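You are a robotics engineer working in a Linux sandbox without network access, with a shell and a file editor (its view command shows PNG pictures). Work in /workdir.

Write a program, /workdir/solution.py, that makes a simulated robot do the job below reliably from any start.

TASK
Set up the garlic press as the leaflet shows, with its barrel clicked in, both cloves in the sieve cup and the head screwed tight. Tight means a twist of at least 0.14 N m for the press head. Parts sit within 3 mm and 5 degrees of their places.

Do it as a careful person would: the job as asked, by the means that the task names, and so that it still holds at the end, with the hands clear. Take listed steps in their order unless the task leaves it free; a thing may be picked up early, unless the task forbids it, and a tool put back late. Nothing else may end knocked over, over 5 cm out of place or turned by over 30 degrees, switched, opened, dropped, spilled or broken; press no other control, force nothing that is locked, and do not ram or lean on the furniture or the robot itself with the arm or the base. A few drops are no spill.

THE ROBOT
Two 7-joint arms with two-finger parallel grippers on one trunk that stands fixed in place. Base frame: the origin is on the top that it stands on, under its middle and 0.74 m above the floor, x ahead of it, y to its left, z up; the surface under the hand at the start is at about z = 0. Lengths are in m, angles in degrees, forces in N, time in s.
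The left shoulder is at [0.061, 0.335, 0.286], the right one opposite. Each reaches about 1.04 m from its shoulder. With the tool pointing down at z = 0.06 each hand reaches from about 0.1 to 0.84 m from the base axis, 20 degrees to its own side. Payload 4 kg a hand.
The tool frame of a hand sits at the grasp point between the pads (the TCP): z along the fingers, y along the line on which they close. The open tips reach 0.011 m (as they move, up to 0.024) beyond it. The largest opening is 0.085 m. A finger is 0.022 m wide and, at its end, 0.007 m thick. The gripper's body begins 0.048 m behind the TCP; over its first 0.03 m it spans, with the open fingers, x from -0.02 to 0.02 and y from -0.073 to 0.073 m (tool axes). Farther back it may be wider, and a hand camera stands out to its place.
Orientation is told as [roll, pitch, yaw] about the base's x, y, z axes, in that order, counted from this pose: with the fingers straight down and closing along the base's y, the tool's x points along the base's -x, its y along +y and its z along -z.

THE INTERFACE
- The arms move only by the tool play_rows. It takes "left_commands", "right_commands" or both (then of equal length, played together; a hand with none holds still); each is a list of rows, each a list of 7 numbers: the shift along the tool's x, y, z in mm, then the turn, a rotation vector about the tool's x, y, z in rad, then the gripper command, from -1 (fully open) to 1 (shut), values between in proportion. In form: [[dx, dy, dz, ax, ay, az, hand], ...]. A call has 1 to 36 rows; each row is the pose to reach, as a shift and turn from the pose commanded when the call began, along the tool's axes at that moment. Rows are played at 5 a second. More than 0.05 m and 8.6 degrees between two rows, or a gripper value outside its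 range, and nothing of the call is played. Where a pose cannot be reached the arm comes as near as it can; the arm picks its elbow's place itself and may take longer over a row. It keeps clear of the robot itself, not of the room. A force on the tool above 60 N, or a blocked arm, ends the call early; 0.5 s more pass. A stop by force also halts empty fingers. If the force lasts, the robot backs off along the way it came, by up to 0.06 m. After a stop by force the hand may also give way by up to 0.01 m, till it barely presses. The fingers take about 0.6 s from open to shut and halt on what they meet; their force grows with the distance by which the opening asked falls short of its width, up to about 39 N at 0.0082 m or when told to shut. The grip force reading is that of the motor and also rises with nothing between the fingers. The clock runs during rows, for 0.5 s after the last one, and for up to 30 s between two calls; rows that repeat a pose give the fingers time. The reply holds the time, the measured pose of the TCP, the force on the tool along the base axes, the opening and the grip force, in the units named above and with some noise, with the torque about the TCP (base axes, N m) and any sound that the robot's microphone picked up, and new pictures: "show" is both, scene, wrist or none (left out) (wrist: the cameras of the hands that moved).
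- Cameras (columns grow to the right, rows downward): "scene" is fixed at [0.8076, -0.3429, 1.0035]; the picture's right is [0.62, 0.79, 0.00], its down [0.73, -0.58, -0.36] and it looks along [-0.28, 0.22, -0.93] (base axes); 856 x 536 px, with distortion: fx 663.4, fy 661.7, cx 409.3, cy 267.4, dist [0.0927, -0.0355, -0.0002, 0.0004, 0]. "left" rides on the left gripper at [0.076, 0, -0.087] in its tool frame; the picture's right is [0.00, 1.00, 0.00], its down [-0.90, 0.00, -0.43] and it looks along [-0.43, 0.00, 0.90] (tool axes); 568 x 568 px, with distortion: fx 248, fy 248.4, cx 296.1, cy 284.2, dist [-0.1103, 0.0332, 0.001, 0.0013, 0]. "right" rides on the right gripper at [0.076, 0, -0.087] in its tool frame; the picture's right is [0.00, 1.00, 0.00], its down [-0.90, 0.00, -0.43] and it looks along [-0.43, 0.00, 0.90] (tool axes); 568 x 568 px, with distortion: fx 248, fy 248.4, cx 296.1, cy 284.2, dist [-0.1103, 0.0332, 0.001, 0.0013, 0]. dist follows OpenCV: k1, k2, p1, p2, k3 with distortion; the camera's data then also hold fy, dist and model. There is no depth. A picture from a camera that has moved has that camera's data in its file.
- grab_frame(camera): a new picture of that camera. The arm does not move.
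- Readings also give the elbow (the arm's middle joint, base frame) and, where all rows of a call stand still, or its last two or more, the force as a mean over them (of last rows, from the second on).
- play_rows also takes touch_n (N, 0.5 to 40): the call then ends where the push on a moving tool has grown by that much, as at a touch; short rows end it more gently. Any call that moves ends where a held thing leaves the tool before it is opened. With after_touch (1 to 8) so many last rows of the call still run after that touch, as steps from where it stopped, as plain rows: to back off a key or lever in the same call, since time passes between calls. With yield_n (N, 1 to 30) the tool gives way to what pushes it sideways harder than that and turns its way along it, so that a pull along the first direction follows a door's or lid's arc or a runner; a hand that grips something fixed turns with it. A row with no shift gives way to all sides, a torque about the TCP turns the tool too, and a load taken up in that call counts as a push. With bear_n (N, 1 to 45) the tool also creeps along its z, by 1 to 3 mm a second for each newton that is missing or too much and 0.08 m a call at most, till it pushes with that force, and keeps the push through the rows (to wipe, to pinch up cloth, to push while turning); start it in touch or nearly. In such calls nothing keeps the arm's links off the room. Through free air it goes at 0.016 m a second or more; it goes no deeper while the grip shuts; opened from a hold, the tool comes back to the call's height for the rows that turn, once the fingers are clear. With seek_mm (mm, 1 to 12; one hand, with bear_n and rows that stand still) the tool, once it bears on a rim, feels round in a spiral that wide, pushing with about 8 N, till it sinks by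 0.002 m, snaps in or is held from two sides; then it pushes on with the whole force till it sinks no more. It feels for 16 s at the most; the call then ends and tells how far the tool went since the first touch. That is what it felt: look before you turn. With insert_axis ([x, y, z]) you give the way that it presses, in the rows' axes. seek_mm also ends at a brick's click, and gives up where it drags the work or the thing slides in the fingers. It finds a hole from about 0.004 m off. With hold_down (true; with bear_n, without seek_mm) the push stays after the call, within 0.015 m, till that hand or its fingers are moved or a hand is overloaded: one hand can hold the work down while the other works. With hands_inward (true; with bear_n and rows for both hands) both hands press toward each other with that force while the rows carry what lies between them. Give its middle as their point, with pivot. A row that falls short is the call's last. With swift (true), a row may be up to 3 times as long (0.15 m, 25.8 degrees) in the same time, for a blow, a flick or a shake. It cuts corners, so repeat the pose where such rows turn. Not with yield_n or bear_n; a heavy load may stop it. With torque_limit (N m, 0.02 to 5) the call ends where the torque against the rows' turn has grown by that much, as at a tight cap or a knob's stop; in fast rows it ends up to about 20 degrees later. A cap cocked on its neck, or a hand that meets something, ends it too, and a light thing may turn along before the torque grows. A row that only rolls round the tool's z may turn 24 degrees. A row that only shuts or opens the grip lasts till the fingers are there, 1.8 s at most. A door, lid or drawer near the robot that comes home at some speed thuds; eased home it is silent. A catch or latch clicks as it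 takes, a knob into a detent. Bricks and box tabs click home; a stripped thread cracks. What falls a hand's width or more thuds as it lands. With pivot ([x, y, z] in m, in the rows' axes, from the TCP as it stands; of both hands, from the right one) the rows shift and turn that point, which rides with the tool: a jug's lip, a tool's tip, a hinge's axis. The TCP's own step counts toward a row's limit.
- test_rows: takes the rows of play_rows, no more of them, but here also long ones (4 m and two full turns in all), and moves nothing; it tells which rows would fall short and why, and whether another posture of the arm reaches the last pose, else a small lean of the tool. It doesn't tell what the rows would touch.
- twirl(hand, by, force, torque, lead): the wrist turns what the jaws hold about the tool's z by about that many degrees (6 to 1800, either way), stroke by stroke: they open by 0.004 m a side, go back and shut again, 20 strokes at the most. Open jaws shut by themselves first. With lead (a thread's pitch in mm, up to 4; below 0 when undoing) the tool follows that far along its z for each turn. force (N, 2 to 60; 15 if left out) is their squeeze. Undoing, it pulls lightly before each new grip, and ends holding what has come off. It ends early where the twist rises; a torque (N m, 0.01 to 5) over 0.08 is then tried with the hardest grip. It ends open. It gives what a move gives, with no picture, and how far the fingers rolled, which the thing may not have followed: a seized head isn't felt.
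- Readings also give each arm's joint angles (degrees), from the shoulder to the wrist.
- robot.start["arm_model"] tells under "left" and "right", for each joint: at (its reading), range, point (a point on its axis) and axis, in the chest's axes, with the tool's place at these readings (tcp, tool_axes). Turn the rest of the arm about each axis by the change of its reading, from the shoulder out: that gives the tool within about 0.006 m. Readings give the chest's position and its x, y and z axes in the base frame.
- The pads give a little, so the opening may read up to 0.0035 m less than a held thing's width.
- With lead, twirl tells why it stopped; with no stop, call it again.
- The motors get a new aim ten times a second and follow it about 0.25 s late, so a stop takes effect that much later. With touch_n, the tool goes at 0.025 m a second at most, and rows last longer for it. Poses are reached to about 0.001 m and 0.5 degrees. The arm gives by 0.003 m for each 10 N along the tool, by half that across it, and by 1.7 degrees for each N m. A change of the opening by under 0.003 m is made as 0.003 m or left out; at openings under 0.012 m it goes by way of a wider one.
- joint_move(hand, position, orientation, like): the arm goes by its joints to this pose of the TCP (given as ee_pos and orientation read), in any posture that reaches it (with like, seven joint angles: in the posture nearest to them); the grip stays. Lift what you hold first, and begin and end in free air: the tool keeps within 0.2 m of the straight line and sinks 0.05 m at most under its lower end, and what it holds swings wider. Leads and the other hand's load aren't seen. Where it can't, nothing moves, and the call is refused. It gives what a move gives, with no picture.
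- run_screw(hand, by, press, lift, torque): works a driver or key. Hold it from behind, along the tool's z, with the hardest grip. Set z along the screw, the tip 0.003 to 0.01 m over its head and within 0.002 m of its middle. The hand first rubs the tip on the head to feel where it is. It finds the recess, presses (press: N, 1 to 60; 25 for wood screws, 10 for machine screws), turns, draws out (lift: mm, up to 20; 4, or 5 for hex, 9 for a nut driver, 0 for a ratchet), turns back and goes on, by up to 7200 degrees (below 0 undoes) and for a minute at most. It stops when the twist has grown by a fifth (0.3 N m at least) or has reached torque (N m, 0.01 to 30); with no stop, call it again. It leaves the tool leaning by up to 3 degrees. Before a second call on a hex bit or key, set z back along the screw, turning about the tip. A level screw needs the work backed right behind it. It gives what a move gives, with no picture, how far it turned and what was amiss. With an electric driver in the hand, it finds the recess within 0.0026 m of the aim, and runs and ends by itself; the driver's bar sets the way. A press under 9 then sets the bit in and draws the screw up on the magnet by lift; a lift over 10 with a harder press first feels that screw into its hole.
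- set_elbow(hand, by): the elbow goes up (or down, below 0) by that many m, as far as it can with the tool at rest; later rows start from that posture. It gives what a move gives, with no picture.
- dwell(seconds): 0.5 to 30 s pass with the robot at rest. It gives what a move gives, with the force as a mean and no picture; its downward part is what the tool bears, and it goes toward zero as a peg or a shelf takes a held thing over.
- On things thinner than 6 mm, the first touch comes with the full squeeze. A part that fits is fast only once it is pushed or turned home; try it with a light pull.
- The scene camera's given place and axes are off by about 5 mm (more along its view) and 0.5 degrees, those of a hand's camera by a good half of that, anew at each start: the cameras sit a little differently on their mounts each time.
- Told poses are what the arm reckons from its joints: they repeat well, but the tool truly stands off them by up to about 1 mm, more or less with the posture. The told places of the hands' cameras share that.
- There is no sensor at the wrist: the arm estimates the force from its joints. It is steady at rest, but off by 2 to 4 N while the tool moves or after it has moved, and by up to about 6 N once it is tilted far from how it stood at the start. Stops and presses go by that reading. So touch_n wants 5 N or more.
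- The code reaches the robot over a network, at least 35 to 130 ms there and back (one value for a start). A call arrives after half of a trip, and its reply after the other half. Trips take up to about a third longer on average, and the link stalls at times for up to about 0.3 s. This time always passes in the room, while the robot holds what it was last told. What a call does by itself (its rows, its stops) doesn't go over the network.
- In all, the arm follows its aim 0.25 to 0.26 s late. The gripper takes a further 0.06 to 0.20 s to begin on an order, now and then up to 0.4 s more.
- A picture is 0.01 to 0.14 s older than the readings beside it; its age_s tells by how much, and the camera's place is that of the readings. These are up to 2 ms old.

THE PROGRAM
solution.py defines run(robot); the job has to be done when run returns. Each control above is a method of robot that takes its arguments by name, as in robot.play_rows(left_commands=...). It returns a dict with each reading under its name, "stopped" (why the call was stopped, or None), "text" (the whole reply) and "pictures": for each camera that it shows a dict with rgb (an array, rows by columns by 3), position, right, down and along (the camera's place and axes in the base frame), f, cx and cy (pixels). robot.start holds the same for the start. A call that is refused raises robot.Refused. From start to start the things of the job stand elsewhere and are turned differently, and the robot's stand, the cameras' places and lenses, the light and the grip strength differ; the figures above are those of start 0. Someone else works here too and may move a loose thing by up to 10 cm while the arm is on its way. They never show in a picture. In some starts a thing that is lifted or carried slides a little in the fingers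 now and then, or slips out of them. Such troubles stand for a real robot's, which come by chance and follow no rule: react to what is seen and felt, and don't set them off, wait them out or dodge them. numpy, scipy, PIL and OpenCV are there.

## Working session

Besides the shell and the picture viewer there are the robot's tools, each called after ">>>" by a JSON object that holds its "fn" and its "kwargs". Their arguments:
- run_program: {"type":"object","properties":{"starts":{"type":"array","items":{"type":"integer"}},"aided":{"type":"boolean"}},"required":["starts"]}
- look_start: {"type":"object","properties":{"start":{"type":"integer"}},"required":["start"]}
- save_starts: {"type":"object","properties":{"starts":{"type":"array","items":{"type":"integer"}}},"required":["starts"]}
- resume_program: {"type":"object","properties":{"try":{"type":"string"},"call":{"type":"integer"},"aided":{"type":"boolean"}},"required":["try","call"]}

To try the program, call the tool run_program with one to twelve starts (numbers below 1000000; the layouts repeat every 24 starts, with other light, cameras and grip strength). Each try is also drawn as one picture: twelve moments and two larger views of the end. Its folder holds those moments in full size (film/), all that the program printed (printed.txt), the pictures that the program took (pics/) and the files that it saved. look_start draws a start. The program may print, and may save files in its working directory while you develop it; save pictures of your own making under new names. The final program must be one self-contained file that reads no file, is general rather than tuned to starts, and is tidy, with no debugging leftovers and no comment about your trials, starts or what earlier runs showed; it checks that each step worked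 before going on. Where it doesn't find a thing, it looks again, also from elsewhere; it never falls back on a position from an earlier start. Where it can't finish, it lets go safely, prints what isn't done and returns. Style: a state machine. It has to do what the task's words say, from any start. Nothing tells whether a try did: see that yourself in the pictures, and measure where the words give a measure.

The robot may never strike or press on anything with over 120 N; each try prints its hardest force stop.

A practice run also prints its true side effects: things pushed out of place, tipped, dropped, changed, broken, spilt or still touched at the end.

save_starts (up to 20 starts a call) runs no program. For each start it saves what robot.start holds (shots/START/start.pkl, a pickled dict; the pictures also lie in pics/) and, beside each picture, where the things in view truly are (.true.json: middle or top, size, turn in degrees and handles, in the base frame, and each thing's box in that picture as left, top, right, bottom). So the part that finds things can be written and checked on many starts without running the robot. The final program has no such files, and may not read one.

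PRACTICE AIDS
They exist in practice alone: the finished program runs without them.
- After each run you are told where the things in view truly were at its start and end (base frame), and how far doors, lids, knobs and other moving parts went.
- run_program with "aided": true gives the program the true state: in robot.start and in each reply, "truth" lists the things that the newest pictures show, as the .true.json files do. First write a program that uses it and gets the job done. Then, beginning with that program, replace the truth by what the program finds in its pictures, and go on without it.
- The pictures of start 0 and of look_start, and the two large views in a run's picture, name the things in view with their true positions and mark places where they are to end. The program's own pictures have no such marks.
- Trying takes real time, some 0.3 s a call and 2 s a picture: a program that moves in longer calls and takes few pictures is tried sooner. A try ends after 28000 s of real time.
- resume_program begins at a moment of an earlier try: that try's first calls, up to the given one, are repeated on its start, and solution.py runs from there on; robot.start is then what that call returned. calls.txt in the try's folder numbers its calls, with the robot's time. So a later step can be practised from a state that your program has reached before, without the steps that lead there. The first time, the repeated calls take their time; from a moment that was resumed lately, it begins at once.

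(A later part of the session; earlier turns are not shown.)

```bash
cd /workdir; cat src/e_vision.py src/f_eyes.py
```

```text
# ----------------------------------------------------------------------------
# Pictures
# ----------------------------------------------------------------------------

def camera_pose(picture):
    axes = np.transpose([picture["right"], picture["down"], picture["along"]])
    return pose(Rotation.from_matrix(axes).as_matrix(), picture["position"])


def ramp(x, none, full):
    return np.clip((x - none) / (full - none), 0, 1)


def sample(image, pixels):
    """The image's values at pixels of any array shape."""
    flat = pixels.reshape(-1, pixels.shape[-2], 2).astype(np.float32)
    values = cv2.remap(image, flat, None, cv2.INTER_LINEAR, borderMode=cv2.BORDER_REPLICATE)
    return values.reshape(pixels.shape[:-1] + image.shape[2:])


class View:
    """A picture with its camera's place and lens, and with its colours told from the table's."""

    CELL = 4
    FAINT = 0.03

    def __init__(self, picture, T, screens):
        self.T, self.screens = T, []
        self.error = 0.0        # how far (m) a place seen 1 m away may be off
        self.focal = np.array([picture["f"], picture.get("fy", picture["f"])])
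        self.centre = np.array([picture["cx"], picture["cy"]])
        self.bend = np.array(picture.get("dist", np.zeros(5)), float)
        self.rgb = picture["rgb"].astype(np.float32)
        self.size = np.array(self.rgb.shape[1::-1])
        cells = np.stack(np.meshgrid(*(np.arange(0, n, self.CELL) + 1.5 for n in self.size)), -1)
        self.spots = self.ground(cells.reshape(-1, 2)).reshape(cells.shape[:2] + (3,))
        self.free = np.ones(cells.shape[:2], bool)
        for screen in screens:
            self.screen(*screen)
        red, green, blue = np.log(cv2.GaussianBlur(self.rgb, (0, 0), 1.0) + 8).transpose(2, 0, 1)
        tone = np.dstack([(red + green + blue) / 3, red - green, green - blue])
        light, warm, yellow = (tone - self.table_tone(tone[1::self.CELL, 1::self.CELL])).transpose(2, 0, 1)
        green = ramp(warm, -0.07, -0.14) * ramp(yellow - warm, -0.02, 0.06) * ramp(light, -0.1, -0.3)
        brass = ramp(yellow, 0.25, 0.45) * ramp(warm, 0.04, 0.12)
        self.tints = {"green": green, "brass": brass,
                      "pale": ramp(yellow, -0.04, -0.09) * ramp(warm, -0.2, -0.13) * (1 - green),
                      "garlic": ramp(yellow, 0.04, 0.1) * ramp(warm, 0.03, -0.01) * ramp(light, -0.9, -0.6) * (1 - green),
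                      "black": ramp(light, -0.6, -1.0) * (1 - green) * (1 - brass)}
        red, green, blue = np.log(cv2.GaussianBlur(self.rgb, (0, 0), 0.7) + 30).transpose(2, 0, 1)
        self.detail = np.dstack([(red + green + blue) / 3, red - green, green - blue])
        self.table = ramp(np.hypot(warm, yellow), 0.12, 0.06) * ramp(light, -1.2, -0.8)

    def screen(self, *screen):
        """Take note of something that stands before the table."""
        self.screens.append(screen)
        self.free[self.free] = ~hidden(self.spots[self.free], self.T[:3, 3], [screen])

    def table_tone(self, tone):
        """The commonest colour of what lies flat before the robot."""
        ahead = np.all(np.abs(self.spots[..., :2] - (0.45, 0)) < (0.5, 0.4), -1)
        tones = tone[self.free & ahead] if np.sum(self.free & ahead) > 200 else tone.reshape(-1, 3)
        tones = tones[(tones[:, 1] > -0.03) & (tones[:, 2] > 0)]
        return np.median(tones, 0)

    def project(self, points, T=None):
        T = self.T if T is None else T
        local = (points - T[:3, 3]) @ T[:3, :3]
        x, y = np.moveaxis(local[..., :2] / np.maximum(local[..., 2:], 1e-4), -1, 0)
        k1, k2, p1, p2, k3 = self.bend
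        r = np.minimum(x * x + y * y, 6)
        radial = 1 + r * (k1 + r * (k2 + r * k3))
        return self.centre + self.focal * np.stack([x * radial + 2 * p1 * x * y + p2 * (r + 2 * x * x),
                                                    y * radial + 2 * p2 * x * y + p1 * (r + 2 * y * y)], -1)

    def ground(self, pixels, height=0.0):
        """Where the rays of pixels meet a level plane."""
        flat = cv2.undistortPointsIter(((pixels - self.centre) / self.focal)[:, None], np.eye(3), self.bend,
                                       None, None, (cv2.TERM_CRITERIA_COUNT, 15, 0))[:, 0]
        rays = unit(np.c_[flat, np.ones(len(flat))]) @ self.T[:3, :3].T
        return self.T[:3, 3] + rays * (self.T[2, 3] - height) / np.maximum(-rays[:, 2:], 0.05)

    def frames(self, pixels, border=3):
        return np.all((pixels > border) & (pixels < self.size - 1 - border), -1)

    def open_at(self, pixels):
        """Which pixels lie in the picture and show the table or something on it."""
        cells = np.clip(pixels // self.CELL, 0, np.array(self.free.shape[::-1]) - 1).astype(int)
        return self.frames(pixels) & self.free[cells[..., 1], cells[..., 0]]

    def scale(self, point):
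        """Pixels for each metre at a point."""
        return self.focal[0] / np.linalg.norm(point - self.T[:3, 3])

    def across(self, points, directions, T=None):
        """The pixels of edge points and the edges' normals there."""
        pixels = self.project(points, T)
        return pixels, unit(self.project(points + 0.0005 * directions, T) - pixels)[:, ::-1] * [-1, 1]

    def nearest_edges(self, pixels, normals, reach):
        """For each pixel, how far along its normal the likeliest edge lies, and how clear (0 to 1) it is."""
        steps = np.arange(-reach - 1, reach + 1.1, 0.5)
        line = pixels[:, None] + steps[:, None] * normals[:, None]
        beside = 1.2 * normals[:, None, ::-1] * [-1, 1]
        values = sum(sample(self.detail, line + k * beside) for k in (-1, 0, 1)) / 3
        slope = np.linalg.norm(values[:, 2:] - values[:, :-2], axis=2)
        before, here, after = slope[:, :-2], slope[:, 1:-1], slope[:, 2:]
        clear = here ** 2 / (here ** 2 + self.FAINT ** 2) * ((here >= before) & (here > after))
        best = np.arange(len(pixels)), np.argmax(clear * here ** 0.25 * np.exp(-(steps[2:-2] / reach) ** 2), 1)
        between_steps = 0.25 * (after - before)[best] / np.maximum((2 * here - before - after)[best], 1e-6)
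        return steps[2:-2][best[1]] + np.clip(between_steps, -0.25, 0.25), clear[best]

    @lru_cache(8)
    def grain(self, blur):
        """The edges at a coarseness: their clearness times the cosine and sine of twice their angle."""
        smooth = cv2.GaussianBlur(self.detail, (0, 0), blur / 2)
        dx, dy = (cv2.Sobel(smooth, -1, *order, scale=max(1, blur / 2) / 8) for order in ((1, 0), (0, 1)))
        doubled = np.dstack([dx * dx - dy * dy, 2 * dx * dy]).reshape(*dx.shape[:2], 2, -1).sum(3)
        return doubled / (np.linalg.norm(doubled, axis=2, keepdims=True) + (1.5 * self.FAINT) ** 2)


# ----------------------------------------------------------------------------
# Measuring and finding things
# ----------------------------------------------------------------------------

Fit = namedtuple("Fit", "T match seen merit")
ON_TABLE = np.array([0.02, 0.02, 0, 0, 0, 0.3])
CAMERA_PLAY = np.array([0.0004, 0.0004, 0.0004, 0.001, 0.001, 0.001])


def outline(view, parts, T, screens=()):
    """The edges of rigidly joined parts, given as (shape, pose), that a view shows: points and
    directions in the frame T, and what share of the edges facing the camera they are."""
    eye = apply(inv(T), view.T[None, :3, 3])[0]
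    spacing = max(3 / view.scale(T[:3, 3]), parts[0][0].radius / 40)
    lines = []
    for number, (shape, at) in enumerate(parts):
        points, directions = shape.edges(apply(inv(at), eye[None])[0], spacing)
        points = apply(at, points)
        seen = ~hidden(points, eye, [(*part, 0.0) for part in parts[:number] + parts[number + 1:]])
        lines.append((points[seen], directions[seen] @ at[:3, :3].T))
    points, directions = (np.vstack(column) for column in zip(*lines))
    placed = apply(T, points)
    seen = view.frames(view.project(placed)) & ~hidden(placed, view.T[:3, 3], [*view.screens, *screens])
    return points[seen], directions[seen], seen.mean(), spacing


def fit(views, parts, T, spread=ON_TABLE, about=None, screens=(), reach=8, play=CAMERA_PLAY):
    """Move the pose T till the parts' edges lie on those in the views. `spread` says how far
    it may go along and about the axes of the frame `about`; `play` says the same of the
    camera on its mount. Returns the fit and the camera's correction."""
    about = shift(*apply(T, parts[0][0].middle[None])[0]) if about is None else about
    limits = np.r_[spread, play]
    unknown = np.flatnonzero(limits)
    x = np.zeros(12)

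    def placed(x):
        return about @ twist(x[:6]) @ inv(about) @ T

    slack = max(0.8, 0.0005 * views[0].scale(about[:3, 3]))
    for round_, reach in enumerate(np.maximum(reach * np.array([1, 1, 0.7, 0.45, 0, 0, 0]), slack * np.array([3, 3, 3, 3, 3, 2.5, 2]))):
        if round_ % 3 == 0:
            lines = [outline(view, parts, placed(x), screens) for view in views]
            if min(len(line[0]) for line in lines) < 6:
                return Fit(T, 0.0, 0.0, 0.0), np.eye(4)
        nudged = [x + 1e-5 * np.eye(12)[i] for i in unknown]
        slopes, misses, clear = [], [], []
        for view, (points, directions, _, _) in zip(views, lines):
            now = placed(x)
            pixels, normals = view.across(apply(now, points), directions @ now[:3, :3].T, view.T @ twist(x[6:]))
            moved = np.array([view.project(apply(placed(y), points), view.T @ twist(y[6:])) for y in nudged])
            slopes.append(np.sum((moved - pixels) * normals, 2).T / 1e-5 * limits[unknown])
            for column, values in zip((misses, clear), view.nearest_edges(pixels, normals, reach)):
                column.append(values)
        slopes, misses, clear = (np.concatenate(column) for column in (slopes, misses, clear))
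        step, off = np.zeros(len(unknown)), x[unknown] / limits[unknown]
        for _ in range(4):
            weights = clear / (1 + ((misses - slopes @ step) / (0.35 * reach)) ** 2) ** 2 / reach ** 2
            step = np.linalg.solve((slopes.T * weights) @ slopes + np.eye(len(unknown)), slopes.T @ (weights * misses) - off)
        x[unknown] += step * limits[unknown]
    support = clear * ramp(np.abs(misses), 2 * slack, slack)
    merit = np.sum(support - 0.35) * lines[0][3] / parts[0][0].radius
    return Fit(placed(x), support.mean(), min(line[2] for line in lines), merit), twist(x[6:])


def seeds(view, shape, tint, area, height, count):
    """The places in an area that look most like a patch of this tint and size on the table."""
    cell = max(0.002, shape.radius / 8)
    xs, ys = (np.arange(low, high, cell) for low, high in zip(*area))
    grid = np.stack(np.meshgrid(xs, ys, [height + np.min(shape.high - shape.low) / 2]), -1)[:, :, 0]
    pixels = view.project(grid)
    free = view.open_at(pixels) & ((grid - view.T[:3, 3]) @ view.T[:3, 2] > 0.02)
    inside, width = sample(view.tints[tint], pixels) * free, shape.radius / cell
    promise = cv2.GaussianBlur(inside, (0, 0), 0.4 * width) - 1.2 * cv2.GaussianBlur(inside, (0, 0), 1.3 * width)
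    promise *= cv2.GaussianBlur(sample(view.table, pixels) * free + 0.15, (0, 0), 1.3 * width)
    peaks = (promise > 0.015) & (promise >= cv2.dilate(promise, np.ones((int(width) + 1,) * 2)))
    return grid[peaks][np.argsort(-promise[peaks])[:count]]


@lru_cache(None)
def painted(shape):
    """Points on the shape where it has its main tint."""
    main = shape.solids[0]
    points = Shape(main).skin(shape.radius / 10)
    points = points[shape.distance(points) > -0.0008]
    return points[np.linspace(0, len(points) - 1, 50).astype(int)]


def fill(view, shape, T, shifts=np.zeros((1, 3))):
    """What share of a shape's visible part has its tint, for each shift of its pose."""
    pixels = view.project(apply(T, painted(shape)) + shifts[:, None])
    free = view.open_at(pixels)
    return np.sum(sample(view.tints[shape.solids[0].tint], pixels) * free, 1) / np.maximum(free.sum(1), 20)


def recognise(view, kind, place, height=0.0, screens=()):
    """The best fit of a thing of this kind that rests near a place."""
    shape = SHAPES[kind]
    step = max(shape.radius / 14, 1.2 / view.scale(place))
    offsets = step * np.arange(-round(0.6 * shape.radius / step), round(0.6 * shape.radius / step) + 1)
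    shifts = np.stack(np.meshgrid(offsets, offsets, [0]), -1).reshape(-1, 3)
    grain = view.grain(round(1.5 * step * view.scale(place)))
    guesses = []
    for number, (R, period) in enumerate(RESTS[kind]):
        tries = []
        for yaw in np.arange(0, max(period, 1), 10 if shape.radius > 0.06 else 15):
            T = shape.resting(turn(2, yaw) @ R, place, height)
            points, directions = shape.edges(apply(inv(T), view.T[None, :3, 3])[0], 2 * step)
            points = apply(T, points)
            x, y = view.across(points, directions @ T[:3, :3].T)[1].T
            pixels = view.project(points + shifts[:, None])
            free = view.open_at(pixels)
            along = np.sum(sample(grain, pixels) * np.c_[x * x - y * y, 2 * x * y], 2)
            score = np.sum(along * free, 1) / np.maximum(free.sum(1), 0.6 * len(points)) * (0.3 + fill(view, shape, T, shifts))
            tries.append((score.max(), shift(*shifts[score.argmax()]) @ T))
        guesses += [(score, number, T) for score, T in sorted(tries, key=lambda t: -t[0])[:2]]
    best = Fit(None, 0.0, 0.0, 0.0)
    for score, number, T in guesses:
        if score > 0.6 * max(guess[0] for guess in guesses):
            found = fit([view], [(shape, FLAT)], T, screens=screens, reach=max(3, 2 * step * view.scale(place)))[0]
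            found = found._replace(merit=found.merit * (0.3 + fill(view, shape, found.T)[0]) * (0.9 if number else 1))
            best = max(best, found, key=lambda f: f.merit)
    return best


def find_leaflet(view, area):
    """The fit of the leaflet: white paper with a green panel at its lower right, and no white round it."""
    shape = SHAPES["leaflet"]
    paper = [(x, z) for x in (-195, -70, 65, 198) for z in (15, 100, 190, 270)]
    panel = [(x, z) for x in (95, 172) for z in (22, 45, 68)]
    around = [(x, z) for x in (-235, 235) for z in (40, 150, 260)] + [(x, z) for x in (-140, 0, 140) for z in (-25, 330)]
    marks = apply(shape.solids[0].at, np.insert(np.array(paper + panel + around) / 1000, 1, 0, 1))
    groups = np.split(np.arange(len(marks)), np.cumsum([len(paper), len(panel)]))
    signs = [cv2.blur(view.tints["pale"], (5, 5)), cv2.blur(view.tints["green"], (5, 5)), 1 - view.tints["pale"]]

    def best_of(places, yaws):
        tries = []
        for yaw in yaws:
            pixels = view.project(apply(turn(2, yaw), marks) + places[:, None])
            free = view.open_at(pixels)
            score = unit(view.T[:3, 3] - places) @ (turn(2, yaw) @ shape.solids[0].at)[:3, 1] < -0.2
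            for sign, group in zip(signs, groups):
                known = free[:, group]
                score = score * (np.sum(sample(sign, pixels[:, group]) * known, 1) + 0.4) / (known.sum(1) + 2)
            tries.append((score.max(), yaw, places[score.argmax()]))
        return max(tries, key=lambda t: t[0])

    def grid(low, high, step):
        return np.stack(np.meshgrid(*(np.arange(a, b, step) for a, b in zip(low, high)), [0]), -1).reshape(-1, 3)

    _, yaw, place = best_of(grid(*area, 0.02), np.arange(0, 360, 10))
    score, yaw, place = best_of(grid(place[:2] - 0.03, place[:2] + 0.03, 0.005), yaw + np.arange(-10, 11, 2))
    found = fit([view], [(shape, FLAT)], shift(*place) @ turn(2, yaw), reach=0.02 * view.scale(place))[0]
    return found._replace(merit=score)


class Eyes:
    """Takes pictures and keeps the room's record of the things up to date."""

    AREA = np.array([(-0.1, -0.62), (1.08, 0.6)])
    IN_HAND = np.array([0.002, 0, 0.003, 0, 0.04, 0])
    TWISTED = np.array([0, 0, 0, 0, 0, 0.2])
    SEATED = np.array([0.002, 0.002, 0.002, 0.02, 0.02, 0.03])
    MOUNT_PLAY = np.array([0.004, 0.004, 0.004, 0.01, 0.01, 0.01])

    def __init__(self, robot, room):
        self.robot, self.room = robot, room

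    def look(self, arm=None):
        """A new view from an arm's camera, or from the scene camera."""
        camera = arm.side if arm else "scene"
        picture = self.robot.grab_frame(camera=camera)["pictures"][camera]
        view = View(picture, arm.T @ arm.mount if arm else camera_pose(picture), self.room.screens(arm))
        view.error = (0.004 if arm.calibrated else 0.03) if arm else 0.02
        return view

    def in_front(self, thing):
        """What may hide a thing."""
        return [(t.shape, t.T, min(t.doubt, 0.003)) for t in self.room.known((thing,))
                if not t.lost and t.kind not in ("leaflet", "saucer") and not (t.seated and thing.kind == "stand")]

    def note(self, view, thing, T):
        """Take over a pose, unless the record holds a better one that agrees with it."""
        way = view.T[:3, 3] - T[:3, 3]
        doubt = view.error * np.linalg.norm(way) / max(unit(way)[2], 0.3)
        if thing.lost or doubt < 1.5 * thing.doubt or gap(thing.T, T)[0] > 2 * doubt + 0.002:
            self.room.put(thing, T, doubt)

    def follow(self, view, thing):
        """Look for a thing where the record has it. True: it is there. False: it is gone.
        None: this view can't tell."""
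        scale = view.scale(thing.middle())
        reach = np.clip(scale * (thing.doubt + 0.003) + view.error * view.focal[0], 4, 20)
        if not view.open_at(view.project(thing.middle()[None]))[0] and thing.shape.radius < 0.05:
            return None
        parts = self.room.parts(thing)
        found = fit([view], parts, thing.T, screens=self.in_front(thing), reach=reach)[0]
        if found.seen < 0.4 or scale * thing.shape.radius < 8:
            return None
        if found.match < 0.4 or fill(view, thing.shape, found.T)[0] < 0.1:
            return False if found.seen > 0.7 else None
        self.note(view, thing, found.T)
        return True

    def search(self, view, wanted, least=0.6):
        """Look all over a view for lost things. The best fits claim their places first."""
        things = self.room.things
        if things["leaflet"] in wanted:
            found = find_leaflet(view, self.AREA)
            if found.merit > 0.33 and found.match > 0.45 and found.seen > 0.4:
                self.note(view, things["leaflet"], found.T)
                view.screen(things["leaflet"].shape, found.T, 0.01)
        for kinds in (("stand", "yoke", "saucer"), ("catch cup", "sieve cup", "barrel", "head"), ("clove",)):
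            finds = []
            for kind in {thing.kind for thing in wanted} & set(kinds):
                shape = SHAPES[kind]
                for height, area in self.room.supports(kind, self.AREA):
                    for place in seeds(view, shape, shape.solids[0].tint, area, height, 4):
                        if self.room.rests_at(kind, place, height):
                            finds.append((recognise(view, kind, place, height), kind))
            for found, kind in sorted(finds, key=lambda find: -find[0].merit):
                thing = next((t for t in wanted if t.kind == kind and t.lost), None)
                if thing and found.match > least and found.seen > 0.45 and self.room.has_room(thing, found.T):
                    self.note(view, thing, found.T)

    def update(self, view, wanted=None):
        """Check all things against a view, and look for those that have gone and for the wanted one.
        Returns the things that the view shows."""
        loose = self.room.loose()
        seen = {t: self.follow(view, t) for t in loose if not t.lost and t.kind != "leaflet"}
        missing = [t for t in loose if seen.get(t) is False or t is wanted and t.lost]
        for thing in missing:
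            thing.lost = True
        self.search(view, missing)
        return [t for t in loose if seen.get(t) or t in missing and not t.lost]

    def in_hand(self, view, arm, twisted=False):
        """See whether the held thing has moved between the pads, and if so how: it may have
        slid down and tipped or, while it is being `twisted`, have stayed behind them."""
        thing = arm.load
        if twisted:
            guesses, spread = arm.T @ turn(2, [0, -8, -16, -24]) @ arm.hold, self.TWISTED
        else:
            guesses, spread = [raised(thing.T, -drop) for drop in (0, 0.004, 0.009)], self.IN_HAND
            guesses += [*(arm.T @ turn(1, [-10, 10]) @ arm.hold)]
        parts, screens = [(thing.shape, FLAT)], self.in_front(thing)
        found = max((fit([view], parts, T, spread, arm.T, screens, 6)[0] for T in guesses), key=lambda f: f.merit)
        unmoved = fit([view], parts, thing.T, np.zeros(6), arm.T, screens, 0)[0]
        if max(found.match, unmoved.match) < 0.45:
            raise Trouble(f"the {thing.name} isn't seen in the fingers")
        if twisted or unmoved.merit < 0.7 * found.merit:
            arm.hold, thing.T = inv(arm.T) @ found.T, found.T

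    def calibrate(self, arm, views):
        """Work out how the camera sits on its mount, from views of the stand."""
        stand = self.room.things["stand"]
        found, correction = fit(views, self.room.parts(stand), stand.T, reach=14, play=self.MOUNT_PLAY)
        if found.match < 0.55:
            raise Trouble("the views of the stand don't agree")
        arm.mount, arm.calibrated = arm.mount @ correction, True
        self.room.put(stand, found.T, 0.001)
        for view in views:
            view.T, view.error = view.T @ correction, 0.004
            self.update(view)

    def garlic(self, view):
        """The share of the sieve cup's mouth through which garlic is seen."""
        mouth = np.c_[np.vstack([ring(r / 1000, 4 * r) for r in range(1, 18, 2)]), np.full(324, 0.044)]
        return sample(view.tints["garlic"], view.project(apply(self.room.things["sieve cup"].T, mouth))).mean()

    def measure(self, view, part):
        """The pose of a part that should be seated, or None if it isn't seen there."""
        found = fit([view], [(part.shape, FLAT)], part.T, self.SEATED, screens=self.in_front(part), reach=6)[0]
        return found.T if found.match > 0.5 else None
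```

```bash
cd /workdir; cat src/g_plans.py
```

```text
# ----------------------------------------------------------------------------
# Grips, and plans to take a part to its seat
# ----------------------------------------------------------------------------

# For each part, the height of its origin over the table: where it first meets the press,
# where the fingers let it go, and where it ends.
Seat = namedtuple("Seat", "entry release home spins")
ANY_SPIN, BOTH_WAYS = np.arange(0, 360, 15), np.array([0, 180])
SEATS = {"catch cup": Seat(0.021, 0.015, 0.015, ANY_SPIN), "yoke": Seat(0.093, 0.075, 0.075, BOTH_WAYS),
         "barrel": Seat(0.080, 0.058, 0.058, ANY_SPIN), "sieve cup": Seat(0.116, 0.088, 0.061, ANY_SPIN),
         "clove": Seat(0.123, 0.122, 0.070, ANY_SPIN), "head": Seat(0.116, 0.109, 0.105, BOTH_WAYS)}

# `at` is the tool's pose in the part's frame, good under each of the `spins` about the part's z.
Grip = namedtuple("Grip", "at width opening spins seats cost")


def make_grip(kind, tip, tilt, width, spins, seats, cost=0.0, spare=16, about=0):
    """A grip with the middle of the fingertips at `tip` (mm), leaning about the closing line."""
    at = backed(shift(*np.array(tip) / 1000) @ turn(2, about) @ turn(1, tilt) @ TOOL_DOWN, finger_reach(width / 1000))
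    opening = min(width + spare, 85)
    points = np.vstack([hand_points(round(width + 3))] + [hand_points(round(opening)) - back * UP for back in (0, 0.015)])
    clear = distances(SHAPES[kind], FLAT, apply(turn(2, spins) @ at, points)).min(1) > 0.0002
    return Grip(at, width / 1000, opening / 1000, np.array(spins)[clear], seats, cost + 0.5 * bool(tilt) + (tilt / 90) ** 2)


def round_grips(kind, width, level, tilts, seats_up_to=-1, cost=0.0):
    """Grips across a round part; the pads reach down (from below: up) to the level."""
    for tilt in tilts:
        sine = math.sin(math.radians(tilt))
        tip = (-8 * sine, 0, level + 11 * abs(sine) * (1 if abs(tilt) <= 90 else -1))
        yield make_grip(kind, tip, tilt, width, ANY_SPIN, abs(tilt) <= seats_up_to, cost)


@lru_cache(None)
def grips(kind):
    above, below = np.arange(-90, 91, 15), np.r_[105:181:15, -165:-104:15]
    if kind == "catch cup":
        found = [*round_grips(kind, 53, 13, above, 30), *round_grips(kind, 53, 28, below)]
    elif kind == "sieve cup":
        found = [*round_grips(kind, 40, 30, above, 45), *round_grips(kind, 40, 20, below)]
    elif kind == "barrel":
        found = [*round_grips(kind, 46.6, 27.5, above, 0), *round_grips(kind, 58, 35, below)]
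    elif kind == "head":
        found = [make_grip(kind, (0, 0, 4.8), 0, 54, BOTH_WAYS, True),
                 *round_grips(kind, 25.2, 16.5, (45, 60, 75, 90, -60, -75, -90)),
                 *round_grips(kind, 54, 17, below, cost=0.5), *round_grips(kind, 54, -3, (75, 90, -75, -90), cost=0.5)]
    elif kind == "yoke":
        found = []
        for tilt in range(-60, 61, 15):
            sine, cosine = math.sin(math.radians(tilt)), math.cos(math.radians(tilt))
            along, level = -11 * np.sign(tilt) * cosine, -3.5 + 11 * abs(sine)
            found.append(make_grip(kind, (along, 0, level), tilt, 72, BOTH_WAYS, abs(tilt) <= 30))
            for end in (1, -1):
                found.append(make_grip(kind, (54 * end + along, 0, level), tilt, 32, BOTH_WAYS, abs(tilt) <= 15, 1.5))
                found.append(make_grip(kind, (48 * end, along / 2, level), tilt, 52, BOTH_WAYS, False, 1.7, about=90))
    else:
        found = [make_grip(kind, (-3, 0, level + 6 * abs(math.sin(math.radians(tilt)))), tilt, 14.5, BOTH_WAYS, True,
                           cost + abs(about) / 30, 9, about)
                 for level, cost in ((-4, 0.0), (-2.5, 0.4), (-1, 1.2)) for tilt in (0, 15, -15, 30, -30)
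                 for about in (0, 15, -15)]
    return [grip for grip in found if len(grip.spins)]


def jaw_points(grip):
    """Points on the gripper both open and closed on the part."""
    closed = tool_points(grip.width)
    return np.vstack([tool_points(grip.opening), closed[closed[:, 2] > 0.005]])


def over_table(shape, grip, side):
    """Whether the hand keeps off the table when the part rests on it with its axis at that lean."""
    tool = shape.resting(turn(1, side), (0, 0)) @ grip.at
    return lean(tool) > 95 and apply(tool, jaw_points(grip))[:, 2].min() > 0.0005


def upright_leans(kind):
    """The leans at which a part may be let go and then stands upright."""
    return (0, -15, 15, -30, 30) if kind == "head" else (0,)


def seating_grips(kind):
    return [grip for grip in grips(kind) if grip.seats]


@lru_cache(None)
def standing_grips(kind):
    """The grips with which a part can be stood on the table."""
    return [grip for grip in grips(kind) if any(over_table(SHAPES[kind], grip, side) for side in upright_leans(kind))]


def settled(shape, T):
    """How a part ends up that is let go on the table at a pose: from a small lean it tips upright."""
    R = pose(T[:3, :3])
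    if lean(R) < 45:
        R = twist(np.r_[0, 0, 0, math.radians(lean(R)) * unit(np.cross(R[:3, 2], UP))]) @ R
    return shape.resting(R, apply(T, shape.middle[None])[0])


# `hold` is the part's pose in the tool frame; `target` is where the part is to be put.
Pick = namedtuple("Pick", "cost arm grip hold hover")
Place = namedtuple("Place", "cost target hover seats")


class Planner:
    """Chooses an arm and a grip, and where to put a part down if it needs another grip."""

    APPROACH = 0.09
    LIFT = 0.035

    def __init__(self, room):
        self.room = room
        self.failed = []        # tool poses of picks that went wrong

    def picks(self, arm, part, allowed):
        """For each grip the best way for an arm to take the part with it, the best first."""
        room, tools, costs, used, served = self.room, [], [], [], set()
        for grip in allowed:
            poses = part.T @ turn(2, grip.spins) @ grip.at
            poses = poses[(lean(poses) > 95) & (np.abs(poses[:, 2, 1]) < 0.72)]
            gaps = room.tool_gaps(poses, jaw_points(grip), (part,)) if len(poses) else np.zeros(0)
            for T, clearance in zip(poses[gaps > 0.0005], gaps[gaps > 0.0005]):
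                tools.append(T)
                used.append(grip)
                costs.append(grip.cost + ((180 - lean(T)) / 60) ** 2 + 6 * T[2, 1] ** 2 + max(0, 1 - clearance / 0.008)
                             + sum(1.5 for F in self.failed if np.abs(F - T).max() < 0.05))
        for cost, number, q in room.postures(arm, np.array(tools), arm.q, np.array(costs), (part,)) if tools else ():
            T, grip = tools[number], used[number]
            if id(grip) in served:
                continue
            way = arm.chain.follow(q, backed(T, self.APPROACH))
            if (room.is_clear(arm, way, tool_points(grip.opening), 0.0, (part,))
                    and room.is_clear(arm, arm.chain.follow(q, raised(T, self.LIFT)), tool_points(grip.width), 0.0, (part,))):
                served.add(id(grip))
                yield Pick(cost, arm, grip, inv(T) @ part.T, way[-1])

    def places(self, part, pick, targets, costs, rise, seats):
        """Those of the targets that the arm can lower the held part to from `rise` above, the best first."""
        room, arm, grip, tools = self.room, pick.arm, pick.grip, targets @ inv(pick.hold)
        gaps = room.tool_gaps(tools, jaw_points(grip), (part,))
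        good = np.flatnonzero(gaps > 0.0003)
        costs = costs + np.maximum(0, 1 - gaps / 0.008) + 0.5 * (tools[:, 2, 0] < -0.3)
        for cost, number, q in room.postures(arm, tools[good], pick.hover, costs[good], (part,)) if len(good) else ():
            T = tools[good[number]]
            way = arm.chain.follow(q, raised(T, rise))
            if (room.is_clear(arm, way, tool_points(grip.width), 0.0, (part,))
                    and room.is_clear(arm, arm.chain.follow(q, backed(T, 0.06)), tool_points(grip.opening), 0.0, (part,))
                    and (not seats or part.kind not in ("barrel", "head") or self.can_spin(arm, part, q))):
                yield Place(cost, targets[good[number]], way[-1], seats)

    def can_spin(self, arm, part, q):
        """Whether the wrist is free to turn as far as this part needs."""
        start, by = (-170, 340) if part.kind == "head" else (q[6], -64 * np.sign(q[6]))
        way = np.c_[np.tile(q[:6], (18, 1)), start + np.linspace(0, by, 18)]
        return self.room.is_clear(arm, way, tool_points(WIDE)[tool_points(WIDE)[:, 2] < 0], 0.0, (part,))

    def at_seat(self, part, pick):
        seat = SEATS[part.kind]
        targets = self.room.things["stand"].T @ shift(z=seat.release) @ turn(2, seat.spins)
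        rise = max(seat.entry, 0.09) + 0.025 - seat.release
        return next(self.places(part, pick, targets, np.zeros(len(targets)), rise, True), None)

    def on_table(self, part, pick, attitudes, then=None):
        """A free spot to put the part down at in one of the attitudes, given with their costs,
        and where it can be taken again with one of the grips `then`."""
        spots = self.room.free_spots(part)
        for R, extra in attitudes if spots else ():
            poses = np.array([part.shape.resting(turn(2, yaw) @ R, spot) for spot, _ in spots for yaw in ANY_SPIN])
            costs = np.repeat([cost + extra for _, cost in spots], len(ANY_SPIN))
            for place in islice(self.places(part, pick, poses, costs, self.LIFT, False), 0, 40, 4):
                if then is None or self.can_take(part, settled(part.shape, place.target), then):
                    return place
        return None

    def can_take(self, part, T, allowed):
        """Whether an arm could take the part with one of these grips if it were at T."""
        now, part.T = part.T, T
        possible = any(next(self.picks(arm, part, allowed), None) for arm in self.room.arms)
        part.T = now
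        return possible

    def leaning(self, part, pick, sides):
        """The attitudes, with their costs, in which the held part leans that far about the closing line."""
        closing = turn(2, 90 - heading(inv(pick.hold)[:3, 1]))
        return [(turn(1, side) @ closing, abs(side) / 10) for side in sides if over_table(part.shape, pick.grip, side)]

    def upright(self, part, pick):
        return self.on_table(part, pick, self.leaning(part, pick, upright_leans(part.kind)), seating_grips(part.kind))

    def lying(self, part, pick):
        side = lean(RESTS[part.kind][1][0])
        attitudes = [(pose(part.T[:3, :3]), 0.0)] if 45 < lean(part.T) < 135 else self.leaning(part, pick, (side, -side))
        return self.on_table(part, pick, attitudes, standing_grips(part.kind))

    def outlook(self, arm, point, distance, unlike=()):
        """A posture in which the arm's camera sees a point from about that far and from well
        above, with the hand turned unlike in the given poses; and its cost."""
        room, points = self.room, tool_points(arm.opening)
        turns = np.array([turn(2, yaw) @ turn(1, pitch) @ TOOL_DOWN
                          for yaw in ANY_SPIN for pitch in (-10, 5, -25, 20, -40, 35, 50, 65)])
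        sight = turn(1, -12)[:3, 2]
        tools = np.vstack([shift(*point) @ turns @ shift(*(-far * sight - arm.mount[:3, 3]))
                           for far in (distance, distance + 0.06)])
        eyes = (tools @ arm.mount)[:, :3, 3]
        costs = 8 * (1 - unit(eyes - point)[:, 2]) + np.repeat([0, 1], len(turns))
        for T in unlike:
            costs += 6 * np.maximum(0, tools[:, :3, 1] @ T[:3, 1])
        screens = [(shape, T, 0.03) for shape, T, _ in room.screens()[:-2]]
        good = np.flatnonzero(room.tool_gaps(tools, points) > 0.025)
        for cost, number, q in room.postures(arm, tools[good], arm.q, costs[good]):
            if not hidden(point[None], eyes[good[number]], screens)[0]:
                return cost, q
        return np.inf, None

    def plan(self, part, extra):
        """The pick and the place: at the seat if that can be done, else upright on a handy spot,
        else lying there. `extra` is each arm's added cost."""
        steps = [(self.at_seat, seating_grips(part.kind)), (self.upright, standing_grips(part.kind))]
        if lean(part.T) > 45:
            steps.append((self.lying, grips(part.kind)))
        for place_for, allowed in steps:
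            best = (np.inf, None, None)
            for arm in sorted(self.room.arms, key=extra.get):
                for pick in islice(self.picks(arm, part, allowed), 8):
                    if pick.cost + extra[arm] + 0.5 > best[0]:
                        break
                    place = place_for(part, pick)
                    if place and pick.cost + place.cost + extra[arm] < best[0]:
                        best = pick.cost + place.cost + extra[arm], pick, place
            if best[1]:
                return best[1:]
        raise Trouble(f"no way to take the {part.name}")
```

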